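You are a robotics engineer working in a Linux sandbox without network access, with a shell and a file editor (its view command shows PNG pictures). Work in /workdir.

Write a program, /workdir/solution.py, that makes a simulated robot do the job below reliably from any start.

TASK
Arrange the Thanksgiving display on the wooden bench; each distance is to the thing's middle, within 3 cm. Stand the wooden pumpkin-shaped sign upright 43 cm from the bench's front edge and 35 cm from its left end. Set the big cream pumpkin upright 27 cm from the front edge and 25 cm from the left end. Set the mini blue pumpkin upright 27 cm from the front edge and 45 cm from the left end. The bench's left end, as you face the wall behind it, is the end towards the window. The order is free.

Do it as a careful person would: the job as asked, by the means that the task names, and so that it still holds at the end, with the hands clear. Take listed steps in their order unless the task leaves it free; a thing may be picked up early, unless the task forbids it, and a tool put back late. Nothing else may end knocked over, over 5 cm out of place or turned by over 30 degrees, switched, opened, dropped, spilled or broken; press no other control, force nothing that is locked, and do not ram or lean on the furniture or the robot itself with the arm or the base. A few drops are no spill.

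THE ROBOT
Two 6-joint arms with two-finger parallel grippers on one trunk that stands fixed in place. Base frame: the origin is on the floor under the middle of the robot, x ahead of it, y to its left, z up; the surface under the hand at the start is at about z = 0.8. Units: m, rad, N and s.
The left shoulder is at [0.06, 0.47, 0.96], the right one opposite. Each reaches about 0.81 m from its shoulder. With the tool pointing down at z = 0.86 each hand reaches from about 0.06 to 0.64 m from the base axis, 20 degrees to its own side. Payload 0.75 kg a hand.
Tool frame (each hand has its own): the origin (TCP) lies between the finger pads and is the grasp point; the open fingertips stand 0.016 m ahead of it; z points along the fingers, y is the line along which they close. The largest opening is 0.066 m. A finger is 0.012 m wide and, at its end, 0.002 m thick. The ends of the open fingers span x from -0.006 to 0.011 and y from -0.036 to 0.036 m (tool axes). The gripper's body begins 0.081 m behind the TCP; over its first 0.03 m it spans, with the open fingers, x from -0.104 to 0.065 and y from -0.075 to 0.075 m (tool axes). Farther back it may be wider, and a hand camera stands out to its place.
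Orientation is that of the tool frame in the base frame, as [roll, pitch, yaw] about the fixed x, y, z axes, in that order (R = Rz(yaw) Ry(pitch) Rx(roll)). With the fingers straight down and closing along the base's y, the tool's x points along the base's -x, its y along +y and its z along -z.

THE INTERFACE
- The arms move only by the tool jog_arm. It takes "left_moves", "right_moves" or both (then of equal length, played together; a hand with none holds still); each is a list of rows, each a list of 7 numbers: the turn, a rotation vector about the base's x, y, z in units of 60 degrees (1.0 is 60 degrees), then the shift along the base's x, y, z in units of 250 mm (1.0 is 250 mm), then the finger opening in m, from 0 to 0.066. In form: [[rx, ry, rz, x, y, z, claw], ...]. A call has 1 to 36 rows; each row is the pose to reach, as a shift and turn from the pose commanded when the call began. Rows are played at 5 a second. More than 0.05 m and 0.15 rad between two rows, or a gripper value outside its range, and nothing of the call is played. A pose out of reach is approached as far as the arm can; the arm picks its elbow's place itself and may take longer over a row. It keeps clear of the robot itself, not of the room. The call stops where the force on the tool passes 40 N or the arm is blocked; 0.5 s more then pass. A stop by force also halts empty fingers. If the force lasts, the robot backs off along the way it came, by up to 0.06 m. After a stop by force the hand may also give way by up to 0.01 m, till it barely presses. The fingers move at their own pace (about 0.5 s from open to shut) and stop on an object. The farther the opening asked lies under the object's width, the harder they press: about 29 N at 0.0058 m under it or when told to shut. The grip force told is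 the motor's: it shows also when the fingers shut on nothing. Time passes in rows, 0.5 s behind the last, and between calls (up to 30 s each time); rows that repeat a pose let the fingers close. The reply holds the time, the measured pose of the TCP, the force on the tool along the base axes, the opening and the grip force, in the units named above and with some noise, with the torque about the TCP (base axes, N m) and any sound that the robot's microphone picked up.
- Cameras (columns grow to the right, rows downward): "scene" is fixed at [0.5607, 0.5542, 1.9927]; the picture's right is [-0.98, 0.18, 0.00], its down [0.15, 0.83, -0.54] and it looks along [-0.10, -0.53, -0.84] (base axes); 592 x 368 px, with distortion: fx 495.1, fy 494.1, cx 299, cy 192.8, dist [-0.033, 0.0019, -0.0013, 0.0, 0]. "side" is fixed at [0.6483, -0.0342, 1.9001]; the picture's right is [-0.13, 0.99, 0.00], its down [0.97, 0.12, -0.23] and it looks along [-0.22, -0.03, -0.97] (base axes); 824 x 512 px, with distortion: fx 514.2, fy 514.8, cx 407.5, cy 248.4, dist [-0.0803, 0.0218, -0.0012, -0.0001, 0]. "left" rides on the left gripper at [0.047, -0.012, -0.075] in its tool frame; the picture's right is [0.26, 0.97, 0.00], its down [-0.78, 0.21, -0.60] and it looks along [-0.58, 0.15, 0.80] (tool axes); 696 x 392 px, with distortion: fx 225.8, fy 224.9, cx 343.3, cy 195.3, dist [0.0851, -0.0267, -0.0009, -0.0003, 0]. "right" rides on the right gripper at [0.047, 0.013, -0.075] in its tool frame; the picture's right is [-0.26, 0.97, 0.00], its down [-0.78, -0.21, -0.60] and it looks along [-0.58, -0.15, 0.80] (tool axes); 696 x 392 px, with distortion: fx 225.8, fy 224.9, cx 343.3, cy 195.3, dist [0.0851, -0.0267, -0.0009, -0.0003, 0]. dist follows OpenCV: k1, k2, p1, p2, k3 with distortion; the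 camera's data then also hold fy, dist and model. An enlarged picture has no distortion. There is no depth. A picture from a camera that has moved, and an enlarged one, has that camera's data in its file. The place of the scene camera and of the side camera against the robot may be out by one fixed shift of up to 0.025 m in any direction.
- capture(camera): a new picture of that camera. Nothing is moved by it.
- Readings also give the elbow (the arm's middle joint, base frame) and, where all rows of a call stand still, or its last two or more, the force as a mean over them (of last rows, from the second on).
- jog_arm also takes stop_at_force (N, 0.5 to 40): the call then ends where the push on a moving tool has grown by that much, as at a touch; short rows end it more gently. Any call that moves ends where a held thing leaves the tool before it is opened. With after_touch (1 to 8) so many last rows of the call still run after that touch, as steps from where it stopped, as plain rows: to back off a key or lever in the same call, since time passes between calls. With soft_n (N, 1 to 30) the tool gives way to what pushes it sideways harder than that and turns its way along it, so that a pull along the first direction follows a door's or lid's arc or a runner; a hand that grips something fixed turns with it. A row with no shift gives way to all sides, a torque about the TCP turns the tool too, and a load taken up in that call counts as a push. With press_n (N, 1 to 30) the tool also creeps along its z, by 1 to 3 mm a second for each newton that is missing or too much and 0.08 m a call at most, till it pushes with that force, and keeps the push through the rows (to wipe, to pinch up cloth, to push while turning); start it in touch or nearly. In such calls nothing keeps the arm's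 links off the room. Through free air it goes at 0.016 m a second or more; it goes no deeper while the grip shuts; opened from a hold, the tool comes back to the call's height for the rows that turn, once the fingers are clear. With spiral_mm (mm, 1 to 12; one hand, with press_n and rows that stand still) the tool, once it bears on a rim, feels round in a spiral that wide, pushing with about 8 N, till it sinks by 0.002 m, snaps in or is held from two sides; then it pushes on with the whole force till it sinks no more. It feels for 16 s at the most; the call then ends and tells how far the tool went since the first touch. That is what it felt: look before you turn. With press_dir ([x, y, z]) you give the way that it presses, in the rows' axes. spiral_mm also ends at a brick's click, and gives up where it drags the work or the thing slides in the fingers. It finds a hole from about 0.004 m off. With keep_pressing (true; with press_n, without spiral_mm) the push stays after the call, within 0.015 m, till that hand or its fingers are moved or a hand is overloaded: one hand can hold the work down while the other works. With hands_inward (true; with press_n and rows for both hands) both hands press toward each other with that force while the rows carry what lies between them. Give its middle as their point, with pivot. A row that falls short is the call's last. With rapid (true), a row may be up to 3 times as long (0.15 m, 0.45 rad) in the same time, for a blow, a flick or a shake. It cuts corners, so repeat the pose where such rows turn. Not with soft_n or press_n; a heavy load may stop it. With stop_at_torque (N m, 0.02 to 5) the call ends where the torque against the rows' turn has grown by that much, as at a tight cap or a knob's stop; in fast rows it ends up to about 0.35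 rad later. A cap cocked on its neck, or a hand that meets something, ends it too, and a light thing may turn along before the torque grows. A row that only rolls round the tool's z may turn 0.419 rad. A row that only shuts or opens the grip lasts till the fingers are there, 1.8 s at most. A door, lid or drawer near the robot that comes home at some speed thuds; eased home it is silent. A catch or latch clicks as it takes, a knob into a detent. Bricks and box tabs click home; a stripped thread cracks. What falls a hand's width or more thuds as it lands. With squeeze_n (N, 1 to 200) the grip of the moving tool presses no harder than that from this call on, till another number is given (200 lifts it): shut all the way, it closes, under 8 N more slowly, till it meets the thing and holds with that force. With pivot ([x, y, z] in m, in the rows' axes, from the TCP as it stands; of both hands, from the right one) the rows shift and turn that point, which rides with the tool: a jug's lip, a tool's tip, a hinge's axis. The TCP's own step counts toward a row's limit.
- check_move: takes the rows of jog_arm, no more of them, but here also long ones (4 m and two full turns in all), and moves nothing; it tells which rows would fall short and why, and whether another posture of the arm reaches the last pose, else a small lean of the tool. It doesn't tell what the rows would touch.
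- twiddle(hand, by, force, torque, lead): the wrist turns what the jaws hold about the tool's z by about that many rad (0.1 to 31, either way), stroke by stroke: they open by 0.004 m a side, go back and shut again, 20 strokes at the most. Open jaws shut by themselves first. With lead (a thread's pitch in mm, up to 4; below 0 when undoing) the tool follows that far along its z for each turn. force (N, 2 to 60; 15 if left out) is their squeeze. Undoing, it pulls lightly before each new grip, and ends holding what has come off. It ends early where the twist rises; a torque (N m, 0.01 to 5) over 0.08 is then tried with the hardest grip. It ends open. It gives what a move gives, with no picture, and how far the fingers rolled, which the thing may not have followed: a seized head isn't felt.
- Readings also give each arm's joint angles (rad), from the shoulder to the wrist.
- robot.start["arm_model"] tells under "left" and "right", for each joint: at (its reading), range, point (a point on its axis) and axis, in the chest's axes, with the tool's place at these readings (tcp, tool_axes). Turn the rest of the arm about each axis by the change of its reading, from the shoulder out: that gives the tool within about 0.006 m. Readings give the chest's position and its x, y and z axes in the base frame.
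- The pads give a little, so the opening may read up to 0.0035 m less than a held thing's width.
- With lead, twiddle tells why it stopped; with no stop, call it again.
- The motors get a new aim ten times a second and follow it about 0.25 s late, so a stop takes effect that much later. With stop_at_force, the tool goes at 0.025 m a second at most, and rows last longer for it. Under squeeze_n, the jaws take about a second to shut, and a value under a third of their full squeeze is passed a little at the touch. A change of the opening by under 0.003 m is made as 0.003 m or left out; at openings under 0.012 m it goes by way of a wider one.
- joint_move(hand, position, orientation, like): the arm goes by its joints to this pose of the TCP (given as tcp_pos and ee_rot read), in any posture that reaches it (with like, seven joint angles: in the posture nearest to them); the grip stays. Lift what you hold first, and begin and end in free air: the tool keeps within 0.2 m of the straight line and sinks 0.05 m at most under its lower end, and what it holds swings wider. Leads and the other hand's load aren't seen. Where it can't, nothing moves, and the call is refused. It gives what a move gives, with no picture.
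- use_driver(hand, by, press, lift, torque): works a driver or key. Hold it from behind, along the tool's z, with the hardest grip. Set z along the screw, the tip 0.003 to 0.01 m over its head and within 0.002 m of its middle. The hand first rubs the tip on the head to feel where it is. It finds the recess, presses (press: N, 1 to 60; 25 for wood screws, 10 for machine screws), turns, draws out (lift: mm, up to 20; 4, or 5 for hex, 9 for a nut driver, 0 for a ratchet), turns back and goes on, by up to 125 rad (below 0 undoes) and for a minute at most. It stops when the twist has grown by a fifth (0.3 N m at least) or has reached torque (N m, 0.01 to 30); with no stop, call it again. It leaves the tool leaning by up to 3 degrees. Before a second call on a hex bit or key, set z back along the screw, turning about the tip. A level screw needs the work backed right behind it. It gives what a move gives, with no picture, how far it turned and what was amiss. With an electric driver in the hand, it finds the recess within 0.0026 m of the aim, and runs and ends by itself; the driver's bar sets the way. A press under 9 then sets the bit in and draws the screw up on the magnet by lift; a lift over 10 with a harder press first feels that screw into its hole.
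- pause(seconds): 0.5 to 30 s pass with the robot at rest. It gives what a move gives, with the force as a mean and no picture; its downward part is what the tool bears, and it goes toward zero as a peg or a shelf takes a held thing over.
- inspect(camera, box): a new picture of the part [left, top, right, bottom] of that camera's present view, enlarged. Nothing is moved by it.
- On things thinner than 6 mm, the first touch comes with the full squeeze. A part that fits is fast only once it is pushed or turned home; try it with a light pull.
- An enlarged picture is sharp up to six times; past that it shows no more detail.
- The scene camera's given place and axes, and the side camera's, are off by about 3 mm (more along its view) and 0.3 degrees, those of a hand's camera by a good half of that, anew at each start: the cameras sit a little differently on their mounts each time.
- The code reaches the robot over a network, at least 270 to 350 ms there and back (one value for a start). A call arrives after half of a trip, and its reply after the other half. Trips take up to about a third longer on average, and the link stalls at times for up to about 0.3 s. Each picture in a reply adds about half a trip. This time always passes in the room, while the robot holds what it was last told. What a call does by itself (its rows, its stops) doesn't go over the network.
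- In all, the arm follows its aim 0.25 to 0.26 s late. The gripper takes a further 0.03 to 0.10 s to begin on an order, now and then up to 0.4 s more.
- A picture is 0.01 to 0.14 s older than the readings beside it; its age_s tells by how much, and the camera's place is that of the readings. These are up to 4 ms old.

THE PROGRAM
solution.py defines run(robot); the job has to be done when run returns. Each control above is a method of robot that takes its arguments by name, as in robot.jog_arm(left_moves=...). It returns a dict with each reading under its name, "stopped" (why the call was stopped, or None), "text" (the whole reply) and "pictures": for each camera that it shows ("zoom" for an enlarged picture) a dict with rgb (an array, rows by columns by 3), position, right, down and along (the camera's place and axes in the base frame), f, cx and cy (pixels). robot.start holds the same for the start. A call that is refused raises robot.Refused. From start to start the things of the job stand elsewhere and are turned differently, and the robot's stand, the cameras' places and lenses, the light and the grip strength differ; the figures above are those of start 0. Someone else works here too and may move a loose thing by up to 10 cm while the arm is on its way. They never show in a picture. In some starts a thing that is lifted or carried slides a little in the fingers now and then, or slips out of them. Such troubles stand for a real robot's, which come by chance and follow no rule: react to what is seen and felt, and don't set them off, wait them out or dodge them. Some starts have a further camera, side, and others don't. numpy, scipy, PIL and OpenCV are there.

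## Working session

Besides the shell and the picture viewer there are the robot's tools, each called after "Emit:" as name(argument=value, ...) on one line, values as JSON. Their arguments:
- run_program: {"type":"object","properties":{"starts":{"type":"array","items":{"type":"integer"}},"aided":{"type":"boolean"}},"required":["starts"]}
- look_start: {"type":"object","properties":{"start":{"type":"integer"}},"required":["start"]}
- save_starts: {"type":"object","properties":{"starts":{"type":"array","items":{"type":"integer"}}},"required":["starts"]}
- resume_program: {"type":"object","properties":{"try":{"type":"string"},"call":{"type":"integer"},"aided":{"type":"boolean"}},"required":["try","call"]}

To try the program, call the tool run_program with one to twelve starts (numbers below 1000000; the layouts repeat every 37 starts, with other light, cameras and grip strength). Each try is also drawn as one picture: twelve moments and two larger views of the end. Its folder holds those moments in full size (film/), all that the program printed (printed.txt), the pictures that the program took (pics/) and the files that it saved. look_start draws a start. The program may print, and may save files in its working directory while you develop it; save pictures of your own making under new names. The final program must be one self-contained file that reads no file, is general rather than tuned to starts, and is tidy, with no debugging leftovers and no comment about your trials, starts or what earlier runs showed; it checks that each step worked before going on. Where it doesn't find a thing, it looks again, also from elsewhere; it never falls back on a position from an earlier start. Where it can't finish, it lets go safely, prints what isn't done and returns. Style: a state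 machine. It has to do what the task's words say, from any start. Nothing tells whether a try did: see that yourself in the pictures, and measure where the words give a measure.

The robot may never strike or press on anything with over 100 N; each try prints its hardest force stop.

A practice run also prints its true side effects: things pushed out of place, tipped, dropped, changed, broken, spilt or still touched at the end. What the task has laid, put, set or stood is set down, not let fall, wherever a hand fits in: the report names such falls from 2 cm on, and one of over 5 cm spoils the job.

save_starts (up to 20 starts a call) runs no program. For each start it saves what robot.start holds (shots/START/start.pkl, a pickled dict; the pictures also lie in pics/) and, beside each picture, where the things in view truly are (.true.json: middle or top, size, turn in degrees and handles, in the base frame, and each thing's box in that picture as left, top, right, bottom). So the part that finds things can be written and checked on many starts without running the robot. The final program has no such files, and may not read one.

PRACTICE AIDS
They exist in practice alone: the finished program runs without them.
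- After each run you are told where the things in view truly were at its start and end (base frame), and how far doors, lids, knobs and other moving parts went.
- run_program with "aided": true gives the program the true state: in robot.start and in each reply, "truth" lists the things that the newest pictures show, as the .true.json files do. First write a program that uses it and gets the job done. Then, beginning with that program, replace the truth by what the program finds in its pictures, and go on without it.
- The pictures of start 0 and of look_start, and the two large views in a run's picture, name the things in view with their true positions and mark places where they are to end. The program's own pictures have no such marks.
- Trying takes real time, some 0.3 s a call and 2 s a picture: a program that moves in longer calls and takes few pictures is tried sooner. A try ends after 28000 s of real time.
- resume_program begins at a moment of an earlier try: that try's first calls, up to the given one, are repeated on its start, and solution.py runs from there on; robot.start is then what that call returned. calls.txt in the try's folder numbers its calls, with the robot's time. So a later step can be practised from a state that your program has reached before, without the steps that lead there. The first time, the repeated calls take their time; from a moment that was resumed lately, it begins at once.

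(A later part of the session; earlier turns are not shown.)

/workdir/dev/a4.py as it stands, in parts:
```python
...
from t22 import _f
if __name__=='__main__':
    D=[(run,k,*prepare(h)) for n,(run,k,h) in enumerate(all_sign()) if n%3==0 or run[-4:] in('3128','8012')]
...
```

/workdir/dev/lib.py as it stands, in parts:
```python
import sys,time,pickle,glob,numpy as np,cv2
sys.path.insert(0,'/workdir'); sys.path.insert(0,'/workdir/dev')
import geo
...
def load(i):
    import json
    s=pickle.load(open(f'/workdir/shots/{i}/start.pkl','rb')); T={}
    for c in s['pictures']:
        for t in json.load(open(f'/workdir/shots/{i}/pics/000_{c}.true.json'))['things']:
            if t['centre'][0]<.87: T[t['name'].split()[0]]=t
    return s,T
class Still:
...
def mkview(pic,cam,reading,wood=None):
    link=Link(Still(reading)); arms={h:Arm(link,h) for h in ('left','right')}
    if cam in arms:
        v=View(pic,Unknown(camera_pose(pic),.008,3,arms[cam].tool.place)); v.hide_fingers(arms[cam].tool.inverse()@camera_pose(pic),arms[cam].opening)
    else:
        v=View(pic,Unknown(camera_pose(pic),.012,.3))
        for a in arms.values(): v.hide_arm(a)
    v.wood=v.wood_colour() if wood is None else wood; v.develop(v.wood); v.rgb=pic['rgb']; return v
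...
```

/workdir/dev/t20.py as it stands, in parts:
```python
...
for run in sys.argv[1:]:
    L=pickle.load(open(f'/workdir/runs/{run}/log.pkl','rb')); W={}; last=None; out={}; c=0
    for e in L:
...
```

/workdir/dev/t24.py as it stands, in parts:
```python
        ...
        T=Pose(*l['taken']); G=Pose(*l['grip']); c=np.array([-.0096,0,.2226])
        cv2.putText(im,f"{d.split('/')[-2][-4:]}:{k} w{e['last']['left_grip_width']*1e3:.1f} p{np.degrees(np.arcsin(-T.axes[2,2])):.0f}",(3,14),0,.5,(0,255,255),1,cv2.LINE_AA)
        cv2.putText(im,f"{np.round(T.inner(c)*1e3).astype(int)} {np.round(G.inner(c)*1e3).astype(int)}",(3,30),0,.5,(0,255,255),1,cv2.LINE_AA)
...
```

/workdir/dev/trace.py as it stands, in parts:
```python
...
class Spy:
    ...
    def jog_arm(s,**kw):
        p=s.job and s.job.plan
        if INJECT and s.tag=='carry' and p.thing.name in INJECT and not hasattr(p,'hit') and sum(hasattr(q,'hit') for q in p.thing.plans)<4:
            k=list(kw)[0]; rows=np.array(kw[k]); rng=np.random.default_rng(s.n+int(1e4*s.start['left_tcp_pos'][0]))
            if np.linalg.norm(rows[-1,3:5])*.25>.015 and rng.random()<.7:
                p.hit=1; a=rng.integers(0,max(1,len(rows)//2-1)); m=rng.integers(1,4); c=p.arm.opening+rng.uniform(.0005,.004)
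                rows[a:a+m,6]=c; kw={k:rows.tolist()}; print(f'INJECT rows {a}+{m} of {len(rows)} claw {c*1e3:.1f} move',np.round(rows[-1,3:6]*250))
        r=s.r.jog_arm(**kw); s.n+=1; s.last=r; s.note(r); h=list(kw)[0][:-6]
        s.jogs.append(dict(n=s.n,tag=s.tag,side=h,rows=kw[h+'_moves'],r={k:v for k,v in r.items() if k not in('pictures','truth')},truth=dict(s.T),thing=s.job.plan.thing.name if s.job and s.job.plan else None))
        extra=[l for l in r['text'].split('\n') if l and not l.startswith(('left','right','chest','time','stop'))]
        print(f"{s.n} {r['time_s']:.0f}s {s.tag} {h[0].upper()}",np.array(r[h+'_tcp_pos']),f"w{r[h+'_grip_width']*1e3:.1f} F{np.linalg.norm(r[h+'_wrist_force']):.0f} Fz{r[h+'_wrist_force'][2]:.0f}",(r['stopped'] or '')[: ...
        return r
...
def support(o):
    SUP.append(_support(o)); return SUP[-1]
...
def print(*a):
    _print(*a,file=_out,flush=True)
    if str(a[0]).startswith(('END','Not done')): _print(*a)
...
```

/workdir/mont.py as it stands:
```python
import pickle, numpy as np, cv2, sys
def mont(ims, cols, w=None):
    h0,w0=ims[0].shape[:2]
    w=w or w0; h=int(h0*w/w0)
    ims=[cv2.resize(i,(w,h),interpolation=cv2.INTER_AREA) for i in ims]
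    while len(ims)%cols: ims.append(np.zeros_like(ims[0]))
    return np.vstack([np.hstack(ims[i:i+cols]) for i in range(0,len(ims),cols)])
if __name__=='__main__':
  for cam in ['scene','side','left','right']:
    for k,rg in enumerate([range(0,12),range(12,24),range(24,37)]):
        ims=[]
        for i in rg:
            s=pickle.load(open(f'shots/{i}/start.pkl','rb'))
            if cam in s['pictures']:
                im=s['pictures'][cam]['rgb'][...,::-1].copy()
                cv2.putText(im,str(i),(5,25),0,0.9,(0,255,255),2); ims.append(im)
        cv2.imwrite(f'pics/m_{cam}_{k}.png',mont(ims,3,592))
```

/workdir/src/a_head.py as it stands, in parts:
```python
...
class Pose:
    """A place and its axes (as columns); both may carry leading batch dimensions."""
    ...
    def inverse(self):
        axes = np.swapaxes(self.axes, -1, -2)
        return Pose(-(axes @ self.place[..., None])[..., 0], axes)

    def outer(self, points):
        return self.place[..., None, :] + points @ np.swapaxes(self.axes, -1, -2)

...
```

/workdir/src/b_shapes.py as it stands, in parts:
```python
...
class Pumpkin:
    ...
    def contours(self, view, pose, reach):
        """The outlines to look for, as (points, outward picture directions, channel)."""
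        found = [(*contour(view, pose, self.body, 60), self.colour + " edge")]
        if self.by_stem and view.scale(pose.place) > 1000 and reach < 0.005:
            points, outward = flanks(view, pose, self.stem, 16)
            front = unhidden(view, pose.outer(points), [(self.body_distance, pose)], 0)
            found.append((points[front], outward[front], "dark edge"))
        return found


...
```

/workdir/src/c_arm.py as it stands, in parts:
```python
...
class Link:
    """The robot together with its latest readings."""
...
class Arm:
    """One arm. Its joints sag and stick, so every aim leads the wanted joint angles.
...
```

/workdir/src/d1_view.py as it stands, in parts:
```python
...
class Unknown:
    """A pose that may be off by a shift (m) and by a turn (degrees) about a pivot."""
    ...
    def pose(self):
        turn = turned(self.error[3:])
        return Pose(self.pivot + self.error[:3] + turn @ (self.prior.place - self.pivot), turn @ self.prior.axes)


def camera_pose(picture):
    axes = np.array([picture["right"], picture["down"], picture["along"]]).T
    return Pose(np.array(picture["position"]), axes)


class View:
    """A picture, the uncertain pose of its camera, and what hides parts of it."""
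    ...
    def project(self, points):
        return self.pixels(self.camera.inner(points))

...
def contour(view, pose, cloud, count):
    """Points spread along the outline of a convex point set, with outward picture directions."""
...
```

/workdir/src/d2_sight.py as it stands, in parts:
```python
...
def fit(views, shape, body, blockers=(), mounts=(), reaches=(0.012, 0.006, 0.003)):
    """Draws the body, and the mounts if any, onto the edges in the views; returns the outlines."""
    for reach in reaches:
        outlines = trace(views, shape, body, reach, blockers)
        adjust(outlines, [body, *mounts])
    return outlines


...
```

```bash
cd /workdir; awk '/PLAN wooden/{f=1} f' runs/051_start8021/log.txt | cut -c1-200 | sed -n '60,175p'
```

```text
     ahead True 0.56 E [-9 -6  2] [-1.9 -0.5 -2.4] est-true [3 3 0] yaw -0 z 0/0 tilt 0/1 off [-0.8 -0.9  1.7]
200 343s take L [ 0.445 -0.043  1.025] w21.8 F4 Fz-1    [wooden [ 0.443 -0.066  0.922] y0 t0]
201 346s lift L [ 0.445 -0.042  1.034] w21.8 F13 Fz-3    [wooden [ 0.442 -0.068  0.932] y0 t1]
     load 0.48 0.40 E [-9 -6  2] [-2.  -0.5 -2.4] est-true [2 1 1] yaw 1 z 10/10 tilt 2/1 grip [-11   5 226] slid 1 
205 350s carry L [ 0.444 -0.044  1.038] w21.8 F8 Fz-8    [wooden [ 0.442 -0.067  0.935] y0 t1]
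     load 0.48 0.41 E [-7 -6  4] [-2.  -0.1 -2.8] est-true [4 1 1] yaw 0 z 15/14 tilt 1/1 grip [-11   3 226] slid 2 
209 354s carry L [ 0.46  -0.037  1.038] w21.6 F12 Fz-3    [wooden [ 0.459 -0.059  0.935] y3 t1]
     load 0.49 0.38 E [-7 -6  4] [-1.9 -0.3 -2.8] est-true [5 0 3] yaw 1 z 16/13 tilt 1/1 grip [-11   4 226] slid 1 
213 358s carry L [ 0.471 -0.033  1.041] w15.8 F13 Fz-4 stopped in row 7 (left hand): the held thing left the tool; the commanded pose is now the    [wooden [ 0.461 -0.049  0.925] y2 t5]
     find 0.49 E [-7 -7  5] [-1.7 -0.2 -2.2] est-true [4 2 1] yaw -0 z 4/3 tilt 6/5 lean [ 0.5 -6.2] grip [  1 -19 241]
217 364s get_clear L [ 0.473 -0.057  1.055] w15.8 F9 Fz-2    [wooden [ 0.461 -0.062  0.922] y2 t1]
     find 0.52 E [-6 -8  6] [-1.7 -0.4 -2.1] est-true [4 2 2] yaw -0 z 2/0 tilt 1/1 lean [0.4 0.3] grip [  2 -16 258]
221 369s get_clear L [ 0.473 -0.057  1.056] w27.9 F2 Fz0   
222 372s get_clear L [ 0.474 -0.058  1.081] w27.9 F4 Fz-1   
223 375s release L [ 0.474 -0.057  1.082] w56.3 F2 Fz1   
224 379s withdraw L [ 0.4  -0.02  1.13] w56.3 F3 Fz0   
225 382s rise L [ 0.4  -0.02  1.13] w56.3 F3 Fz1   
226 386s park L [0.477 0.412 1.117] w56.3 F16 Fz6   
227 391s park L [0.299 0.558 1.105] w56.3 F2 Fz2   
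     look False c  [3 0 0] yaw -6 | w  [4 2 0] yaw -0 | m  [ 3 -2  0] yaw -136
     study wooden sign 0.42 est-true [4 2 0] yaw -0 z -0/0 tilt 0/1
PLAN wooden sign left final=True pitch 26 az -42>-32 rel -44 D 0.561 to [0.63 0.03] yaw 12
232 398s approach L [0.299 0.559 1.105] w56.3 F2 Fz0   
233 403s approach L [0.49  0.364 1.096] w56.3 F11 Fz-4   
234 407s approach L [0.389 0.001 1.097] w56.3 F8 Fz2   
237 410s approach L [ 0.386 -0.     1.066] w56.3 F10 Fz1   
     ahead True 0.50 E [-7 -7  3] [-2.   0.2 -2.1] est-true [3 2 0] yaw -1 z 0/0 tilt 0/1 off [ 4.8  8.9 93.3]
241 415s align L [ 0.423 -0.014  1.045] w56.3 F2 Fz-2   
     ahead True 0.57 E [-9 -6  3] [-2.1 -0.  -2.3] est-true [3 2 0] yaw -0 z 0/0 tilt 0/1 off [-2.7 -0.4 52.1]
243 418s align L [ 0.443 -0.028  1.034] w56.3 F7 Fz-4   
     ahead True 0.56 E [-8 -6  3] [-2.  -0.4 -2.2] est-true [3 2 0] yaw -0 z 0/0 tilt 0/1 off [-0.1  1.2 24.6]
245 422s align L [ 0.463 -0.039  1.023] w56.3 F2 Fz-1   
     ahead True 0.57 E [-8 -7  3] [-2.1 -0.5 -2.1] est-true [3 2 0] yaw -0 z 0/0 tilt 0/1 off [ 0.6  0.9 -0.5]
247 425s take L [ 0.463 -0.039  1.024] w21.8 F3 Fz0    [wooden [ 0.461 -0.061  0.922] y0 t1]
248 427s lift L [ 0.462 -0.039  1.033] w21.8 F19 Fz-5    [wooden [ 0.459 -0.062  0.931] y1 t1]
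     load 0.47 0.39 E [-8 -7  3] [-2.1 -0.5 -2.1] est-true [1 1 0] yaw 0 z 9/9 tilt 2/1 grip [ -9   2 226] slid 0 
252 431s carry L [ 0.463 -0.037  1.037] w21.8 F8 Fz-8    [wooden [ 0.463 -0.06   0.936] y1 t0]
     load 0.49 0.38 E [-8 -7  3] [-2.  -0.5 -2.2] est-true [3 2 0] yaw -0 z 14/14 tilt 0/0 grip [ -9   2 226] slid 0 
256 435s carry L [ 0.478 -0.033  1.038] w18.5 F8 Fz-6    [wooden [ 0.464 -0.053  0.932] y6 t7]
     find 0.43 E [-7 -7  5] [-1.8 -0.9 -2.1] est-true [4 2 1] yaw -0 z 12/10 tilt 7/7 lean [-6.4 -1.5] grip [ -8  -5 232]
260 441s level L [ 0.452 -0.042  1.031] w18.5 F10 Fz-4    [wooden [ 0.449 -0.058  0.923] y5 t1]
     find 0.52 E [-7 -8  3] [-1.5 -0.8 -2.1] est-true [4 2 2] yaw 1 z 3/1 tilt 1/1 lean [-1.1 -0.1] grip [ -9  -6 231]
264 445s set_down L [ 0.451 -0.042  1.032] w18.3 F2 Fz0   
265 447s set_down L [ 0.451 -0.043  1.032] w18.3 F12 Fz-1    [wooden [ 0.447 -0.059  0.922] y5 t1]
266 448s set_down L [ 0.45  -0.044  1.031] w18.3 F15 Fz2   
267 450s set_down L [ 0.449 -0.045  1.03 ] w18.3 F19 Fz3   
268 451s set_down L [ 0.449 -0.046  1.03 ] w18.3 F19 Fz5    [wooden [ 0.447 -0.061  0.921] y5 t2]
     load 0.47 0.51 E [-6 -9  2] [-0.9 -0.4 -2.2] est-true [4 2 3] yaw 0 z 2/-1 tilt 1/2 grip [ -8  -6 230] slid 1 
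272 454s set_down L [ 0.449 -0.046  1.03 ] w18.3 F4 Fz0   
273 457s release L [ 0.451 -0.044  1.03 ] w56.3 F4 Fz1   
274 461s withdraw L [ 0.377 -0.008  1.076] w56.3 F11 Fz1   
275 463s rise L [ 0.376 -0.007  1.098] w56.3 F3 Fz-3   
276 468s park L [0.458 0.438 1.103] w56.3 F17 Fz5   
277 472s park L [0.3   0.559 1.106] w56.3 F4 Fz4   
     look False c  [3 1 0] yaw -6 | w  [3 2 0] yaw 0 | m  [ 3 -2  0] yaw -136
     study wooden sign 0.42 est-true [3 3 0] yaw 0 z 0/0 tilt 0/1
PLAN wooden sign left final=True pitch 20 az -36>-26 rel -41 D 0.552 to [0.629 0.03 ] yaw 15
282 480s approach L [0.299 0.559 1.105] w56.3 F2 Fz1   
283 485s approach L [0.486 0.363 1.096] w56.3 F4 Fz1   
284 489s approach L [0.366 0.002 1.095] w56.3 F6 Fz-4   
287 492s approach L [ 0.367 -0.001  1.058] w56.3 F2 Fz-1   
     ahead True 0.28 E [-8 -6  0] [-1.1  0.3 -2.6] est-true [2 3 0] yaw -0 z 0/0 tilt 0/1 off [ 4.1  9.3 92.9]
291 497s align L [ 0.405 -0.014  1.044] w56.3 F2 Fz0   
     ahead True 0.59 E [-10  -5  -1] [-1.6  0.4 -2.5] est-true [2 3 0] yaw -0 z 0/0 tilt 0/1 off [-0.4 -0.1 51.9]
293 500s align L [ 0.428 -0.026  1.033] w56.3 F11 Fz-4   
     ahead True 0.64 E [-10  -6  -1] [-1.8  0.1 -2.2] est-true [2 3 0] yaw 0 z 0/0 tilt 0/1 off [-1.5  1.6 23.9]
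295 503s align L [ 0.447 -0.035  1.026] w56.3 F1 Fz-1   
     ahead True 0.67 E [-10  -6  -1] [-1.8 -0.5 -2.2] est-true [2 3 0] yaw 0 z 0/0 tilt 0/1 off [-0.7  0.4  1.4]
297 507s take L [ 0.447 -0.035  1.026] w21.8 F10 Fz0    [wooden [ 0.446 -0.058  0.922] y4 t1]
298 510s lift L [ 0.447 -0.035  1.037] w21.8 F9 Fz-7    [wooden [ 0.445 -0.06   0.934] y4 t1]
     load 0.54 0.38 E [-10  -6  -1] [-1.8 -0.5 -2.2] est-true [ 2  4 -1] yaw -0 z 11/12 tilt 1/1 grip [-10   2 226] slid 2 
302 514s carry L [ 0.466 -0.029  1.041] w21.8 F7 Fz-7    [wooden [ 0.466 -0.053  0.938] y8 t0]
     load 0.58 0.38 E [-10  -6  -1] [-1.7 -0.6 -2.2] est-true [ 3  4 -2] yaw -0 z 14/16 tilt 0/0 grip [-11   2 226] slid 2 
306 517s carry L [ 0.484 -0.024  1.04 ] w21.8 F17 Fz-11    [wooden [ 0.484 -0.047  0.937] y9 t0]
     load 0.57 0.38 E [-10  -6  -1] [-1.7 -0.6 -2.2] est-true [ 1  5 -2] yaw -0 z 13/15 tilt 0/0 grip [-11   2 225] slid 2 
310 521s carry L [ 0.499 -0.016  1.04 ] w21.8 F10 Fz-9    [wooden [ 0.501 -0.04   0.938] y10 t0]
     load 0.56 0.39 E [-10  -6  -1] [-1.7 -0.7 -2.2] est-true [ 1  4 -2] yaw -0 z 14/16 tilt 0/1 grip [-11   3 225] slid 1 
314 525s carry L [ 0.518 -0.01   1.04 ] w21.8 F11 Fz-8    [wooden [ 0.52  -0.033  0.938] y11 t0]
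     load 0.59 0.40 E [-10  -6  -1] [-1.7 -0.7 -2.2] est-true [ 0  4 -3] yaw 0 z 14/17 tilt 0/0 grip [-10   2 225] slid 2 
318 529s carry L [ 0.536 -0.001  1.041] w21.8 F11 Fz-8    [wooden [ 0.539 -0.025  0.939] y12 t1]
     load 0.56 0.40 E [-10  -6  -1] [-1.7 -0.7 -2.2] est-true [ 1  5 -2] yaw 0 z 15/17 tilt 0/1 grip [-11   2 225] slid 1 
322 533s carry L [0.554 0.006 1.039] w21.8 F17 Fz-11    [wooden [ 0.558 -0.017  0.937] y12 t1]
     load 0.58 0.41 E [-8 -8  1] [-2.1 -1.4 -2.2] est-true [ 4  1 -1] yaw 0 z 15/16 tilt 1/1 grip [-11   3 225] slid 1 
326 537s carry L [0.573 0.017 1.04 ] w21.8 F8 Fz-8    [wooden [ 0.576 -0.006  0.939] y14 t0]
     load 0.58 0.42 E [-6 -9  2] [-1.9 -1.1 -2. ] est-true [5 1 0] yaw -0 z 18/18 tilt 0/0 grip [-11   3 225] slid 1 
330 541s carry L [0.589 0.024 1.036] w21.8 F9 Fz-8    [wooden [0.593 0.002 0.934] y14 t0]
     load 0.60 0.39 E [-6 -9  2] [-1.9 -1.1 -2.1] est-true [3 2 0] yaw -0 z 13/13 tilt 0/0 grip [-10   1 225] slid 3 
334 545s carry L [0.608 0.029 1.038] w21.8 F19 Fz-5    [wooden [0.613 0.007 0.937] y15 t0]
     load 0.60 0.38 E [-6 -9  2] [-1.9 -1.1 -2.1] est-true [3 1 0] yaw -0 z 15/15 tilt 0/0 grip [-11   2 225] slid 2 
338 549s carry L [0.623 0.04  1.036] w21.8 F9 Fz-8    [wooden [0.628 0.018 0.935] y15 t0]
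     load 0.59 0.38 E [-6 -9  2] [-1.9 -1.2 -2.1] est-true [ 2  1 -1] yaw 0 z 13/14 tilt 0/0 grip [-10   3 225] slid 1 
342 552s set_down L [0.623 0.038 1.037] w21.8 F5 Fz-2   
343 553s set_down L [0.623 0.038 1.035] w21.8 F2 Fz0    [wooden [0.628 0.016 0.934] y15 t0]
344 554s set_down L [0.623 0.038 1.028] w21.8 F5 Fz0    [wooden [0.627 0.017 0.928] y15 t1]
345 556s set_down L [0.623 0.037 1.023] w21.8 F17 Fz-4    [wooden [0.627 0.016 0.922] y15 t1]
346 558s set_down L [0.623 0.037 1.023] w21.8 F10 Fz2   
347 559s set_down L [0.623 0.036 1.023] w21.8 F4 Fz4   
348 560s set_down L [0.623 0.036 1.022] w21.8 F15 Fz4   
349 562s set_down L [0.624 0.036 1.022] w21.8 F13 Fz9   
     load 0.59 0.45 E [-5 -9  3] [-1.8 -0.7 -1.9] est-true [5 1 0] yaw 0 z -0/-1 tilt 1/1 grip [-11   2 225] slid 2 
353 565s set_down L [0.624 0.035 1.022] w21.8 F3 Fz-0   
354 568s release L [0.624 0.036 1.022] w55.9 F3 Fz1   
355 572s withdraw L [0.543 0.059 1.069] w55.9 F2 Fz-2   
356 574s rise L [0.543 0.06  1.099] w55.9 F3 Fz-0   
357 579s park L [0.503 0.473 1.103] w55.9 F18 Fz6   
358 583s park L [0.3   0.558 1.106] w55.9 F5 Fz-3   
     look False c  [3 0 0] yaw -6 | w  [4 1 0] yaw 1 | m  [ 3 -2  0] yaw -136
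END cream [0 2] t0 wooden [-3 -4] t1 mini [-166  -86] t0 tries [2, 4, 0]
```

```bash
cd /workdir; cat > /tmp/g.py <<'E'
import sys; sys.path.insert(0,'/workdir/dev')
from lib import *
ims=[]
for run,ns in [('051_start8012',(173,176,232,235,277,280)),('051_start8021',(199,202,296,299)),('051_start3120',(215,218))]:
    L={l['n']:l for l in pickle.load(open(f'/workdir/runs/{run}/log.pkl','rb'))}
    for n in ns:
        while n not in L or L[n]['cam']!='left': n+=1
        im=L[n]['pic']['rgb'][...,::-1]; im=np.clip(im[60:320,200:520]*1.4,0,255).astype(np.uint8).copy()
        cv2.putText(im,f'{run[-4:]} {n}',(5,20),0,.6,(0,255,255),2); ims.append(im)
cv2.imwrite('/workdir/pics/g1.png',mont(ims,4,480))
E
timeout 100 python3 /tmp/g.py
```

```text
(no output)
```

View /workdir/pics/g1.png

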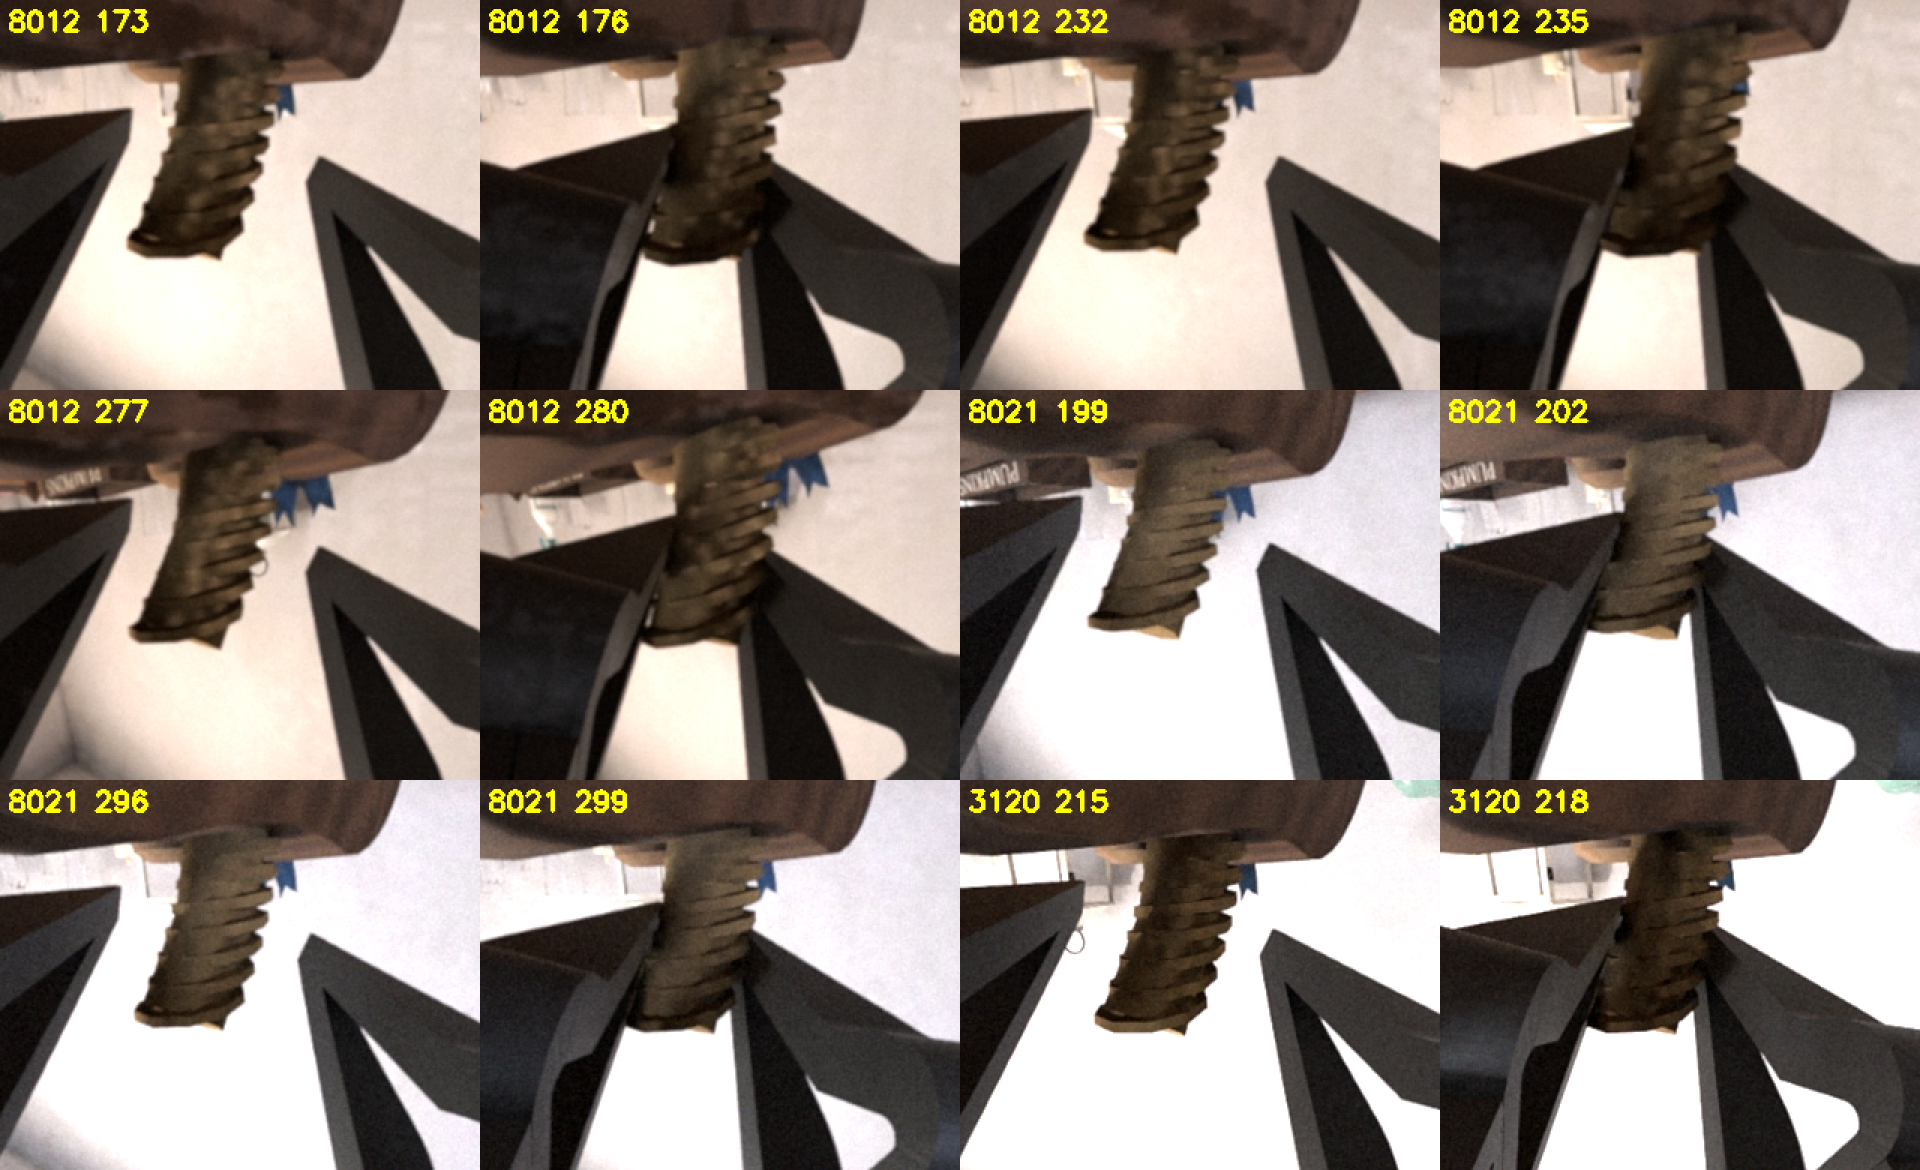

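```bash
cd /workdir; cat dev/fing.py | head -30; cat dev/exp_grip.py | head -60; cat > /tmp/g2.py <<'E'
import sys; sys.path.insert(0,'/workdir/dev')
from lib import *
np.set_printoptions(precision=1)
for run,ns in [('051_start8012',(171,173,232,277)),('051_start8021',(199,296)),('051_start3120',(215,)),('051_start8027',(291,))]:
    L={l['n']:l for l in pickle.load(open(f'/workdir/runs/{run}/log.pkl','rb'))}
    for n in ns:
        while n not in L or L[n]['cam']!='left': n+=1
        l=L[n]; pic=l['pic']; r=l['last']
        tool=Pose(np.array(r['left_tcp_pos']),Rotation.from_euler('xyz',r['left_ee_rot']).as_matrix()); cam=tool.inverse()@camera_pose(pic)
        v=View(pic,Unknown(cam,0,0)); w=r['left_grip_width']
        tips=np.array([(x,s*w/2,.016) for s in(-1,1) for x in(-.006,.006)])
        print(run[-4:],n,'f',round(pic['f'],1),'c',round(pic['cx'],1),round(pic['cy'],1),'cam',cam.place*1e3,'w',w,v.project(tips).ravel())
        im=cv2.resize(np.clip(pic['rgb'][...,::-1]*1.4,0,255).astype(np.uint8),None,fx=5,fy=5,interpolation=cv2.INTER_CUBIC)
        for p in v.project(tips): cv2.circle(im,tuple(int(q) for q in (p+.5)*5-.5),4,(0,0,255),-1)
        c=((v.project(tips).mean(0))*5).astype(int); im=im[c[1]-200:c[1]+200,c[0]-480:c[0]+480].copy(); cv2.putText(im,f'{run[-4:]} {n}',(5,30),0,1,(0,255,255),2)
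        globals().setdefault('ims',[]).append(im)
cv2.imwrite('/workdir/pics/g2.png',mont(ims,2,960))
E
timeout 100 python3 /tmp/g2.py
```

```text
from geo import *
import sys; sys.path.insert(0,'..')
from mont import mont
ims=[]
for d,tag in ((0,'wooden 0'),(0,'wooden up'),(14,'cream 9'),(14,'cream up')):
    z=[z for z in pickle.load(open(f'../runs/006_start{d}/log.pkl','rb')) if z['tag']==tag and z['cam'] in('left','right')][0]
    h=z['cam']; cam=Cam(z['pic']); p=np.array(z['last'][h+'_tcp_pos']); R=Rot.from_euler('xyz',z['last'][h+'_ee_rot']).as_matrix(); w=z['last'][h+'_grip_width']
    im=(255*(cam.rgb[...,::-1]/255)**.55).astype(np.uint8).copy()
    for sg in(-1,1):
        for zz,x0,x1,t,col in ((.016,-.005,.007,.003,(0,255,0)),(-.02,-.012,.014,.02,(0,255,255)),(-.045,-.018,.022,.035,(0,0,255)),(-.075,-.025,.0,.035,(255,0,0))):
            P=np.array([[x0,0,zz],[x1,0,zz],[x1,t,zz],[x0,t,zz]]); P[:,1]=sg*(P[:,1]+w/2)
            uv=cam.proj(P@R.T+p); cv2.polylines(im,[uv.astype(np.int32)],True,col,1)
    ims.append(im)
cv2.imwrite('../pics/z.png',mont(ims,2))

def run(robot):
    spy=Spy(robot); job=Job(spy); spy.job=job; thing=job.things[0]; out=[]
    job.arms[1].swing(job.arms[1].rest); job.arms[0].swing(job.arms[0].rest)
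    job.eyes.fixed_views()
    for x,z,ahead,pitch,rel in SPECS:
        job.eyes.fixed_views()
        for t in job.things: t.pose=truth_pose(spy.T[t.name.split()[0]]); t.seen=True; t.goal=np.zeros(3)
        best=None
        for skew in (0,15,-15):
            grip=Pose.pointing(np.array([x,0,z])/1e3,rel+skew,pitch).backed(ahead/1e3)
            pl=Planner(job.arms,Pose.standing(.2,.4,0.),thing,job.things)
            for arm in job.arms:
                tool=thing.pose@grip; way=[tool,tool.backed(.09),arm.above(tool.backed(.09))]
                c=max(arm.strain(w) for w in way)+crowding(min(pl.hand_clearance(arm,w) for w in way),.03)+abs(skew)/5
                if np.isfinite(c) and (best is None or c<best[0]): best=c,arm,grip
        if best is None: continue
        _,arm,grip=best; job.plan=Plan(thing,arm,grip,None,True)
        near=(thing.pose@grip).backed(STAND_OFF)
        arm.grip(.044,.4); arm.swing(arm.above(near)); arm.line(near,.1)
        spy.tag='align'; st=job.align()
        if st==job.take:
            spy.tag='take'; st=job.take(); ws=[arm.opening]; g0=job.guide.grip.place
            if st==job.lift:
                spy.tag='lift'; base=arm.tool
                for d in ([0,0,.018],[.03,0,.018],[-.01,.02,.018],[.02,-.01,.018],[0,0,.018]):
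                    ok=arm.line(base.shifted(np.array(d)),.08); ws.append(arm.opening)
                    if not job.holding(): break
                spy.r.pause(seconds=8); job.link.reading=spy.r.pause(seconds=.5); ws.append(arm.opening)
                job.eyes.fixed_views(); t=spy.T['cream']
                out.append(f"RES {x} {z} {ahead} p{pitch} r{rel} g{np.round(g0*1e3).astype(int)} w{np.round(np.array(ws)*1e3,1)} z{(t['centre'][2]-.856)*1e3:.0f} t{t['tilt']}")
                job.set_down()
            else: out.append(f"RES {x} {z} {ahead} p{pitch} r{rel} g{np.round(g0*1e3).astype(int)} w{np.round(np.array(ws)*1e3,1)} lost")
            job.release()
        job.withdraw(); job.rise(); arm.swing(arm.rest)
    print('\n'*60+' '*1400)
    print('\n'.join(out))
SPECS=[(5,97,6,90,0),(5,97,6,81,180),(5,97,6,68,180),(3,94,8,68,180),(7,99,6,54,180),(9,100,6,63,0),(7,98,6,72,0),(6,97,4,54,0),(4,95,6,45,180),(8,98,6,40,0)]
8012 171 f 225.8 c 343.3 195.3 cam [ 46.5 -11.9 -75.3] w 0.0557 [277.7 157.  280.1 131.5 394.5 183.7 404.9 162.3]
8012 173 f 225.8 c 343.3 195.3 cam [ 46.4 -11.9 -75.4] w 0.0557 [277.8 156.8 280.2 131.3 394.5 183.5 405.  162.1]
8012 232 f 225.8 c 343.3 195.3 cam [ 46.5 -12.2 -75.1] w 0.0557 [278.4 157.  280.9 131.5 395.2 183.9 405.8 162.5]
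8012 277 f 225.8 c 343.3 195.3 cam [ 46.7 -12.1 -75.1] w 0.0557 [278.5 157.5 280.9 132.  395.2 184.  405.7 162.7]
8021 199 f 225.8 c 343.3 195.3 cam [ 46.7 -11.7 -75.6] w 0.0554 [278.4 157.4 280.8 132.  394.2 183.8 404.5 162.5]
8021 296 f 225.8 c 343.3 195.3 cam [ 46.6 -11.8 -75.2] w 0.0563 [276.8 157.2 279.1 131.6 395.  184.  405.5 162.6]
3120 215 f 225.8 c 343.3 195.3 cam [ 46.6 -12.1 -75.2] w 0.0564 [277.9 157.8 280.3 132.3 396.1 184.7 406.7 163.4]
8027 291 f 225.8 c 343.3 195.3 cam [ 46.6 -11.6 -75.4] w 0.0562 [277.4 157.  279.8 131.5 395.  184.3 405.6 163. ]
```

View /workdir/pics/g2.png

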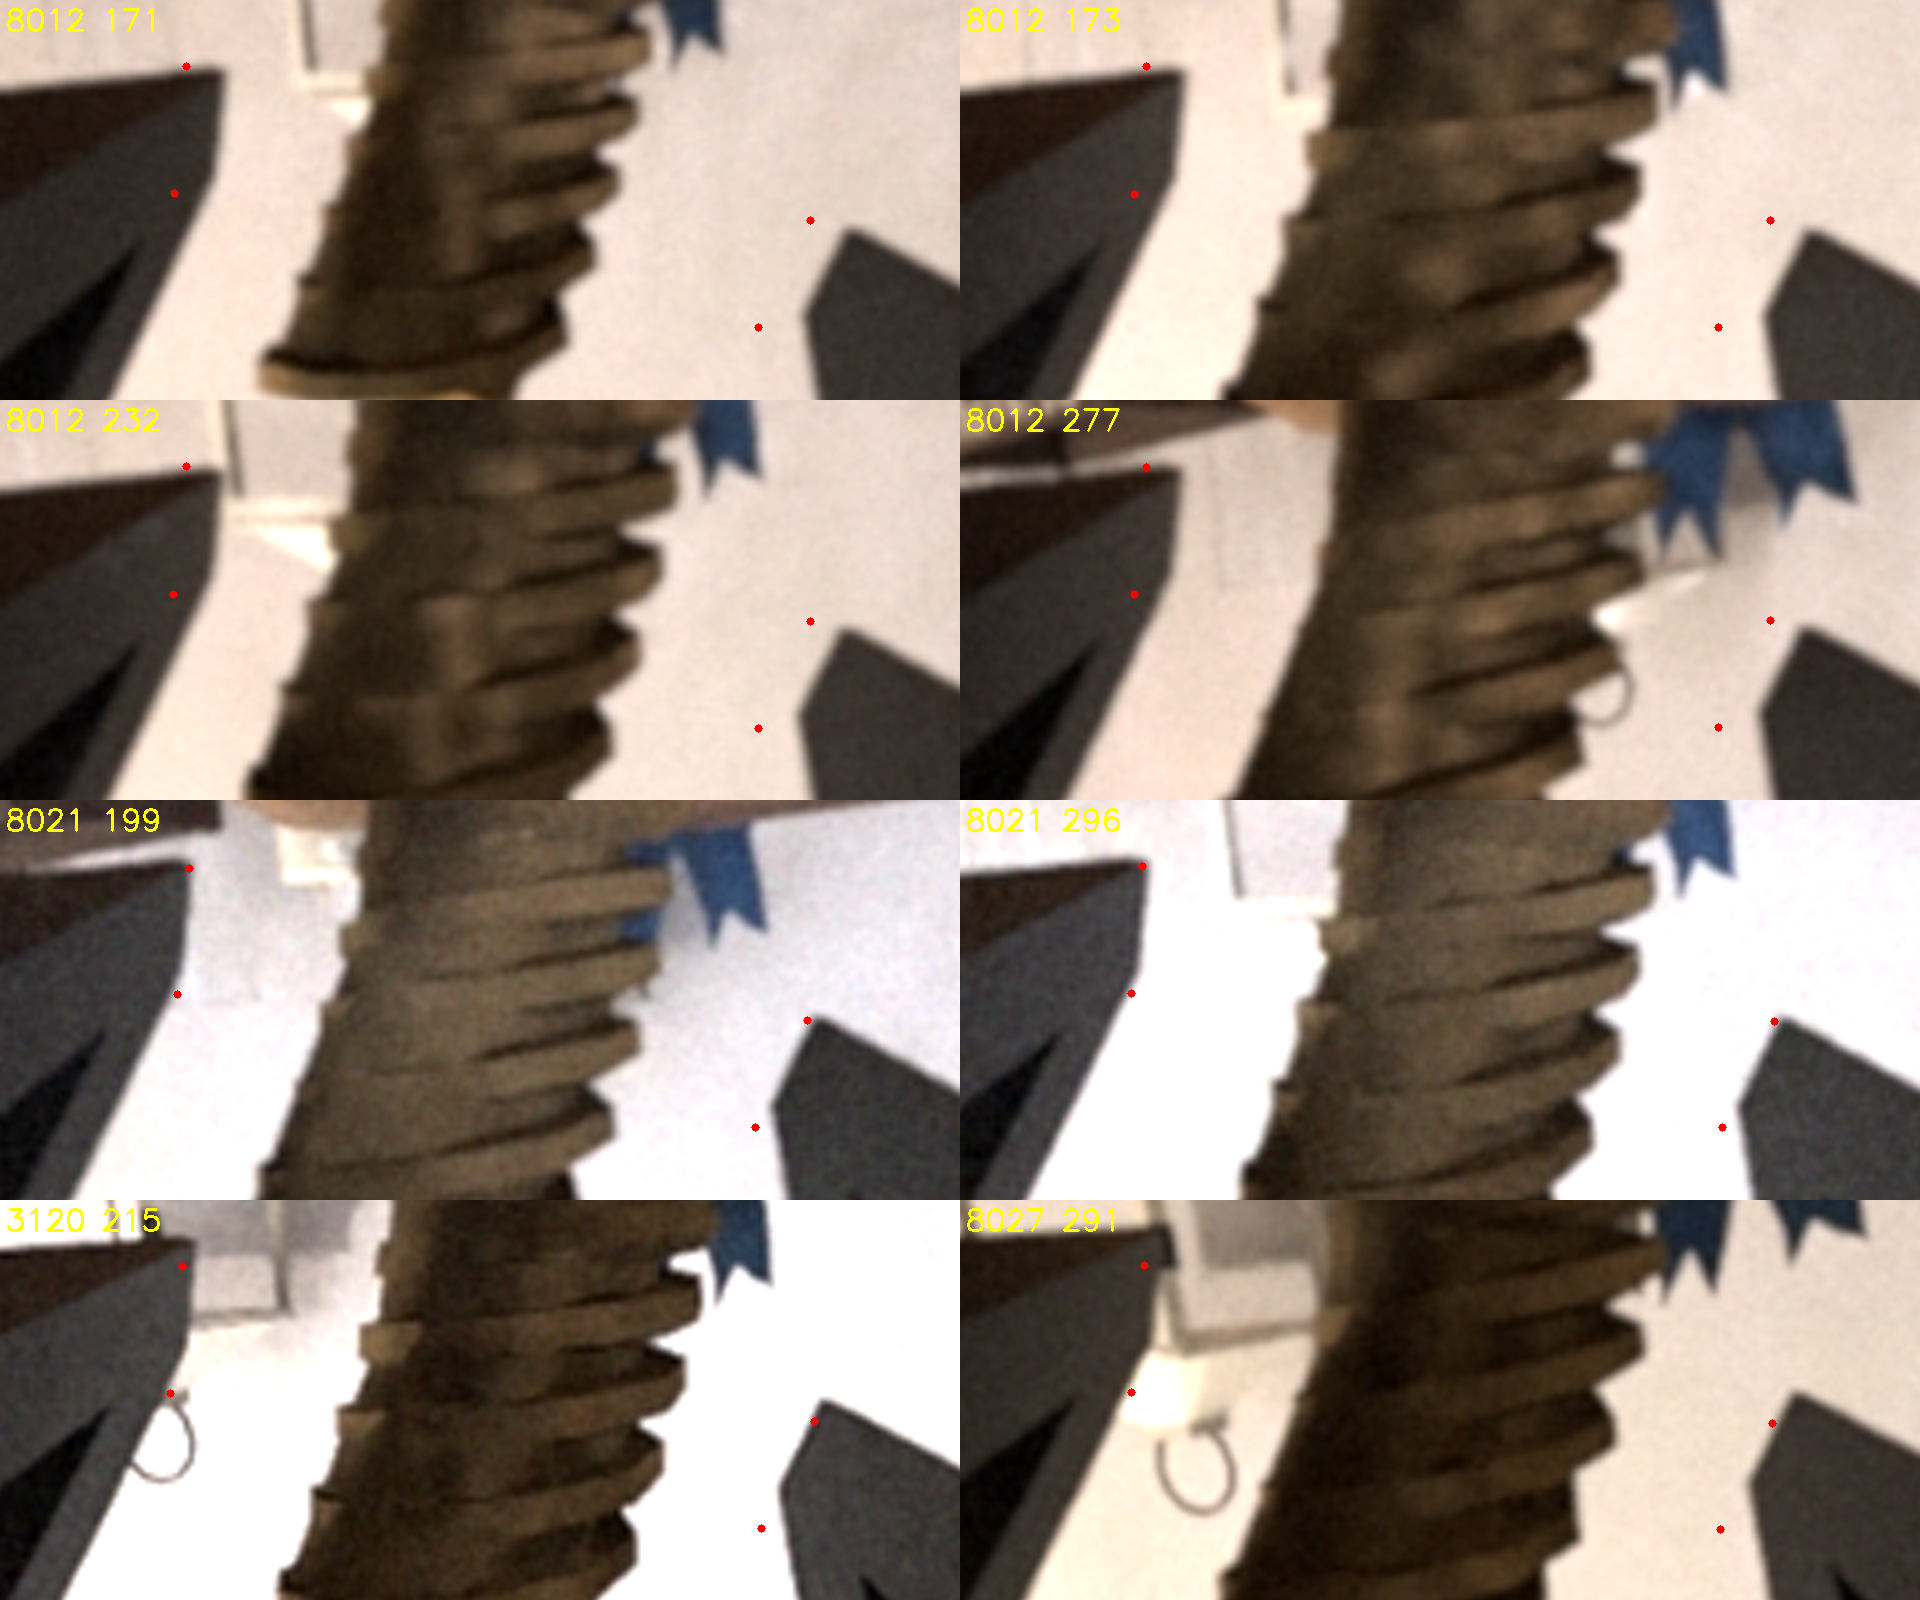

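```bash
cd /workdir; cat > dev/fi1.py <<'E'
from lib import *
import os
class Fingertips:
    def __init__(s,opening,P):
        s.wedges=[np.array([(x,side*(opening/2+y),z) for z,low,high,thick in P for x in(low,high) for y in(0,thick)]) for side in(-1,1)]
    def contours(s,view,pose,reach):
        out=[]
        for w in s.wedges:
            p,o=contour(view,pose,w,80); e=p[:,2]>-.008; out.append((p[e],o[e],'dark edge'))
        return out
def views(ids):
    for i in ids:
        s=pickle.load(open(f'/workdir/shots/{i}/start.pkl','rb'))
        for h in('left','right'):
            v=mkview(s['pictures'][h],h,s); v.free[:]=1; a=Arm(Link(Still(s)),h); v.channels={'dark edge':v.channels['dark edge']}; v.colour=None
            yield i,h,v,a,camera_pose(s['pictures'][h])
def cal(v,a,cam,P):
    v.mount=Unknown(cam,.0025,.2)
    o=fit([v],Fingertips(a.opening,P),Unknown(a.tool,0,0),mounts=[v.mount],reaches=(.005,.003,.002,.001))
    return o,(cam.inverse()@v.camera).place*1e3
if __name__=='__main__':
    P=[(.016,-.005,.005,.002),(-.02,-.012,.012,.018)]
    ims=[]
    for i,h,v,a,cam in views(range(8)):
        o,e=cal(v,a,cam,P); im=cv2.resize((255*(v.rgb[...,::-1]/255)**.7).astype(np.uint8),None,fx=2,fy=2,interpolation=cv2.INTER_CUBIC)
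        for ol in o:
            for p in v.project(ol.body.pose.outer(ol.points)): cv2.circle(im,tuple(int(q) for q in (p+.5)*2),1,(0,0,255),-1)
        im=im[220:540,440:920].copy(); cv2.putText(im,f'{i}{h[0]} {support(o):.2f} {e}',(5,20),0,.6,(0,255,255),2); ims.append(im)
    cv2.imwrite('/workdir/pics/g3.png',mont(ims,4))
E
cd dev; timeout 100 python3 fi1.py
```

```text
(no output)
```

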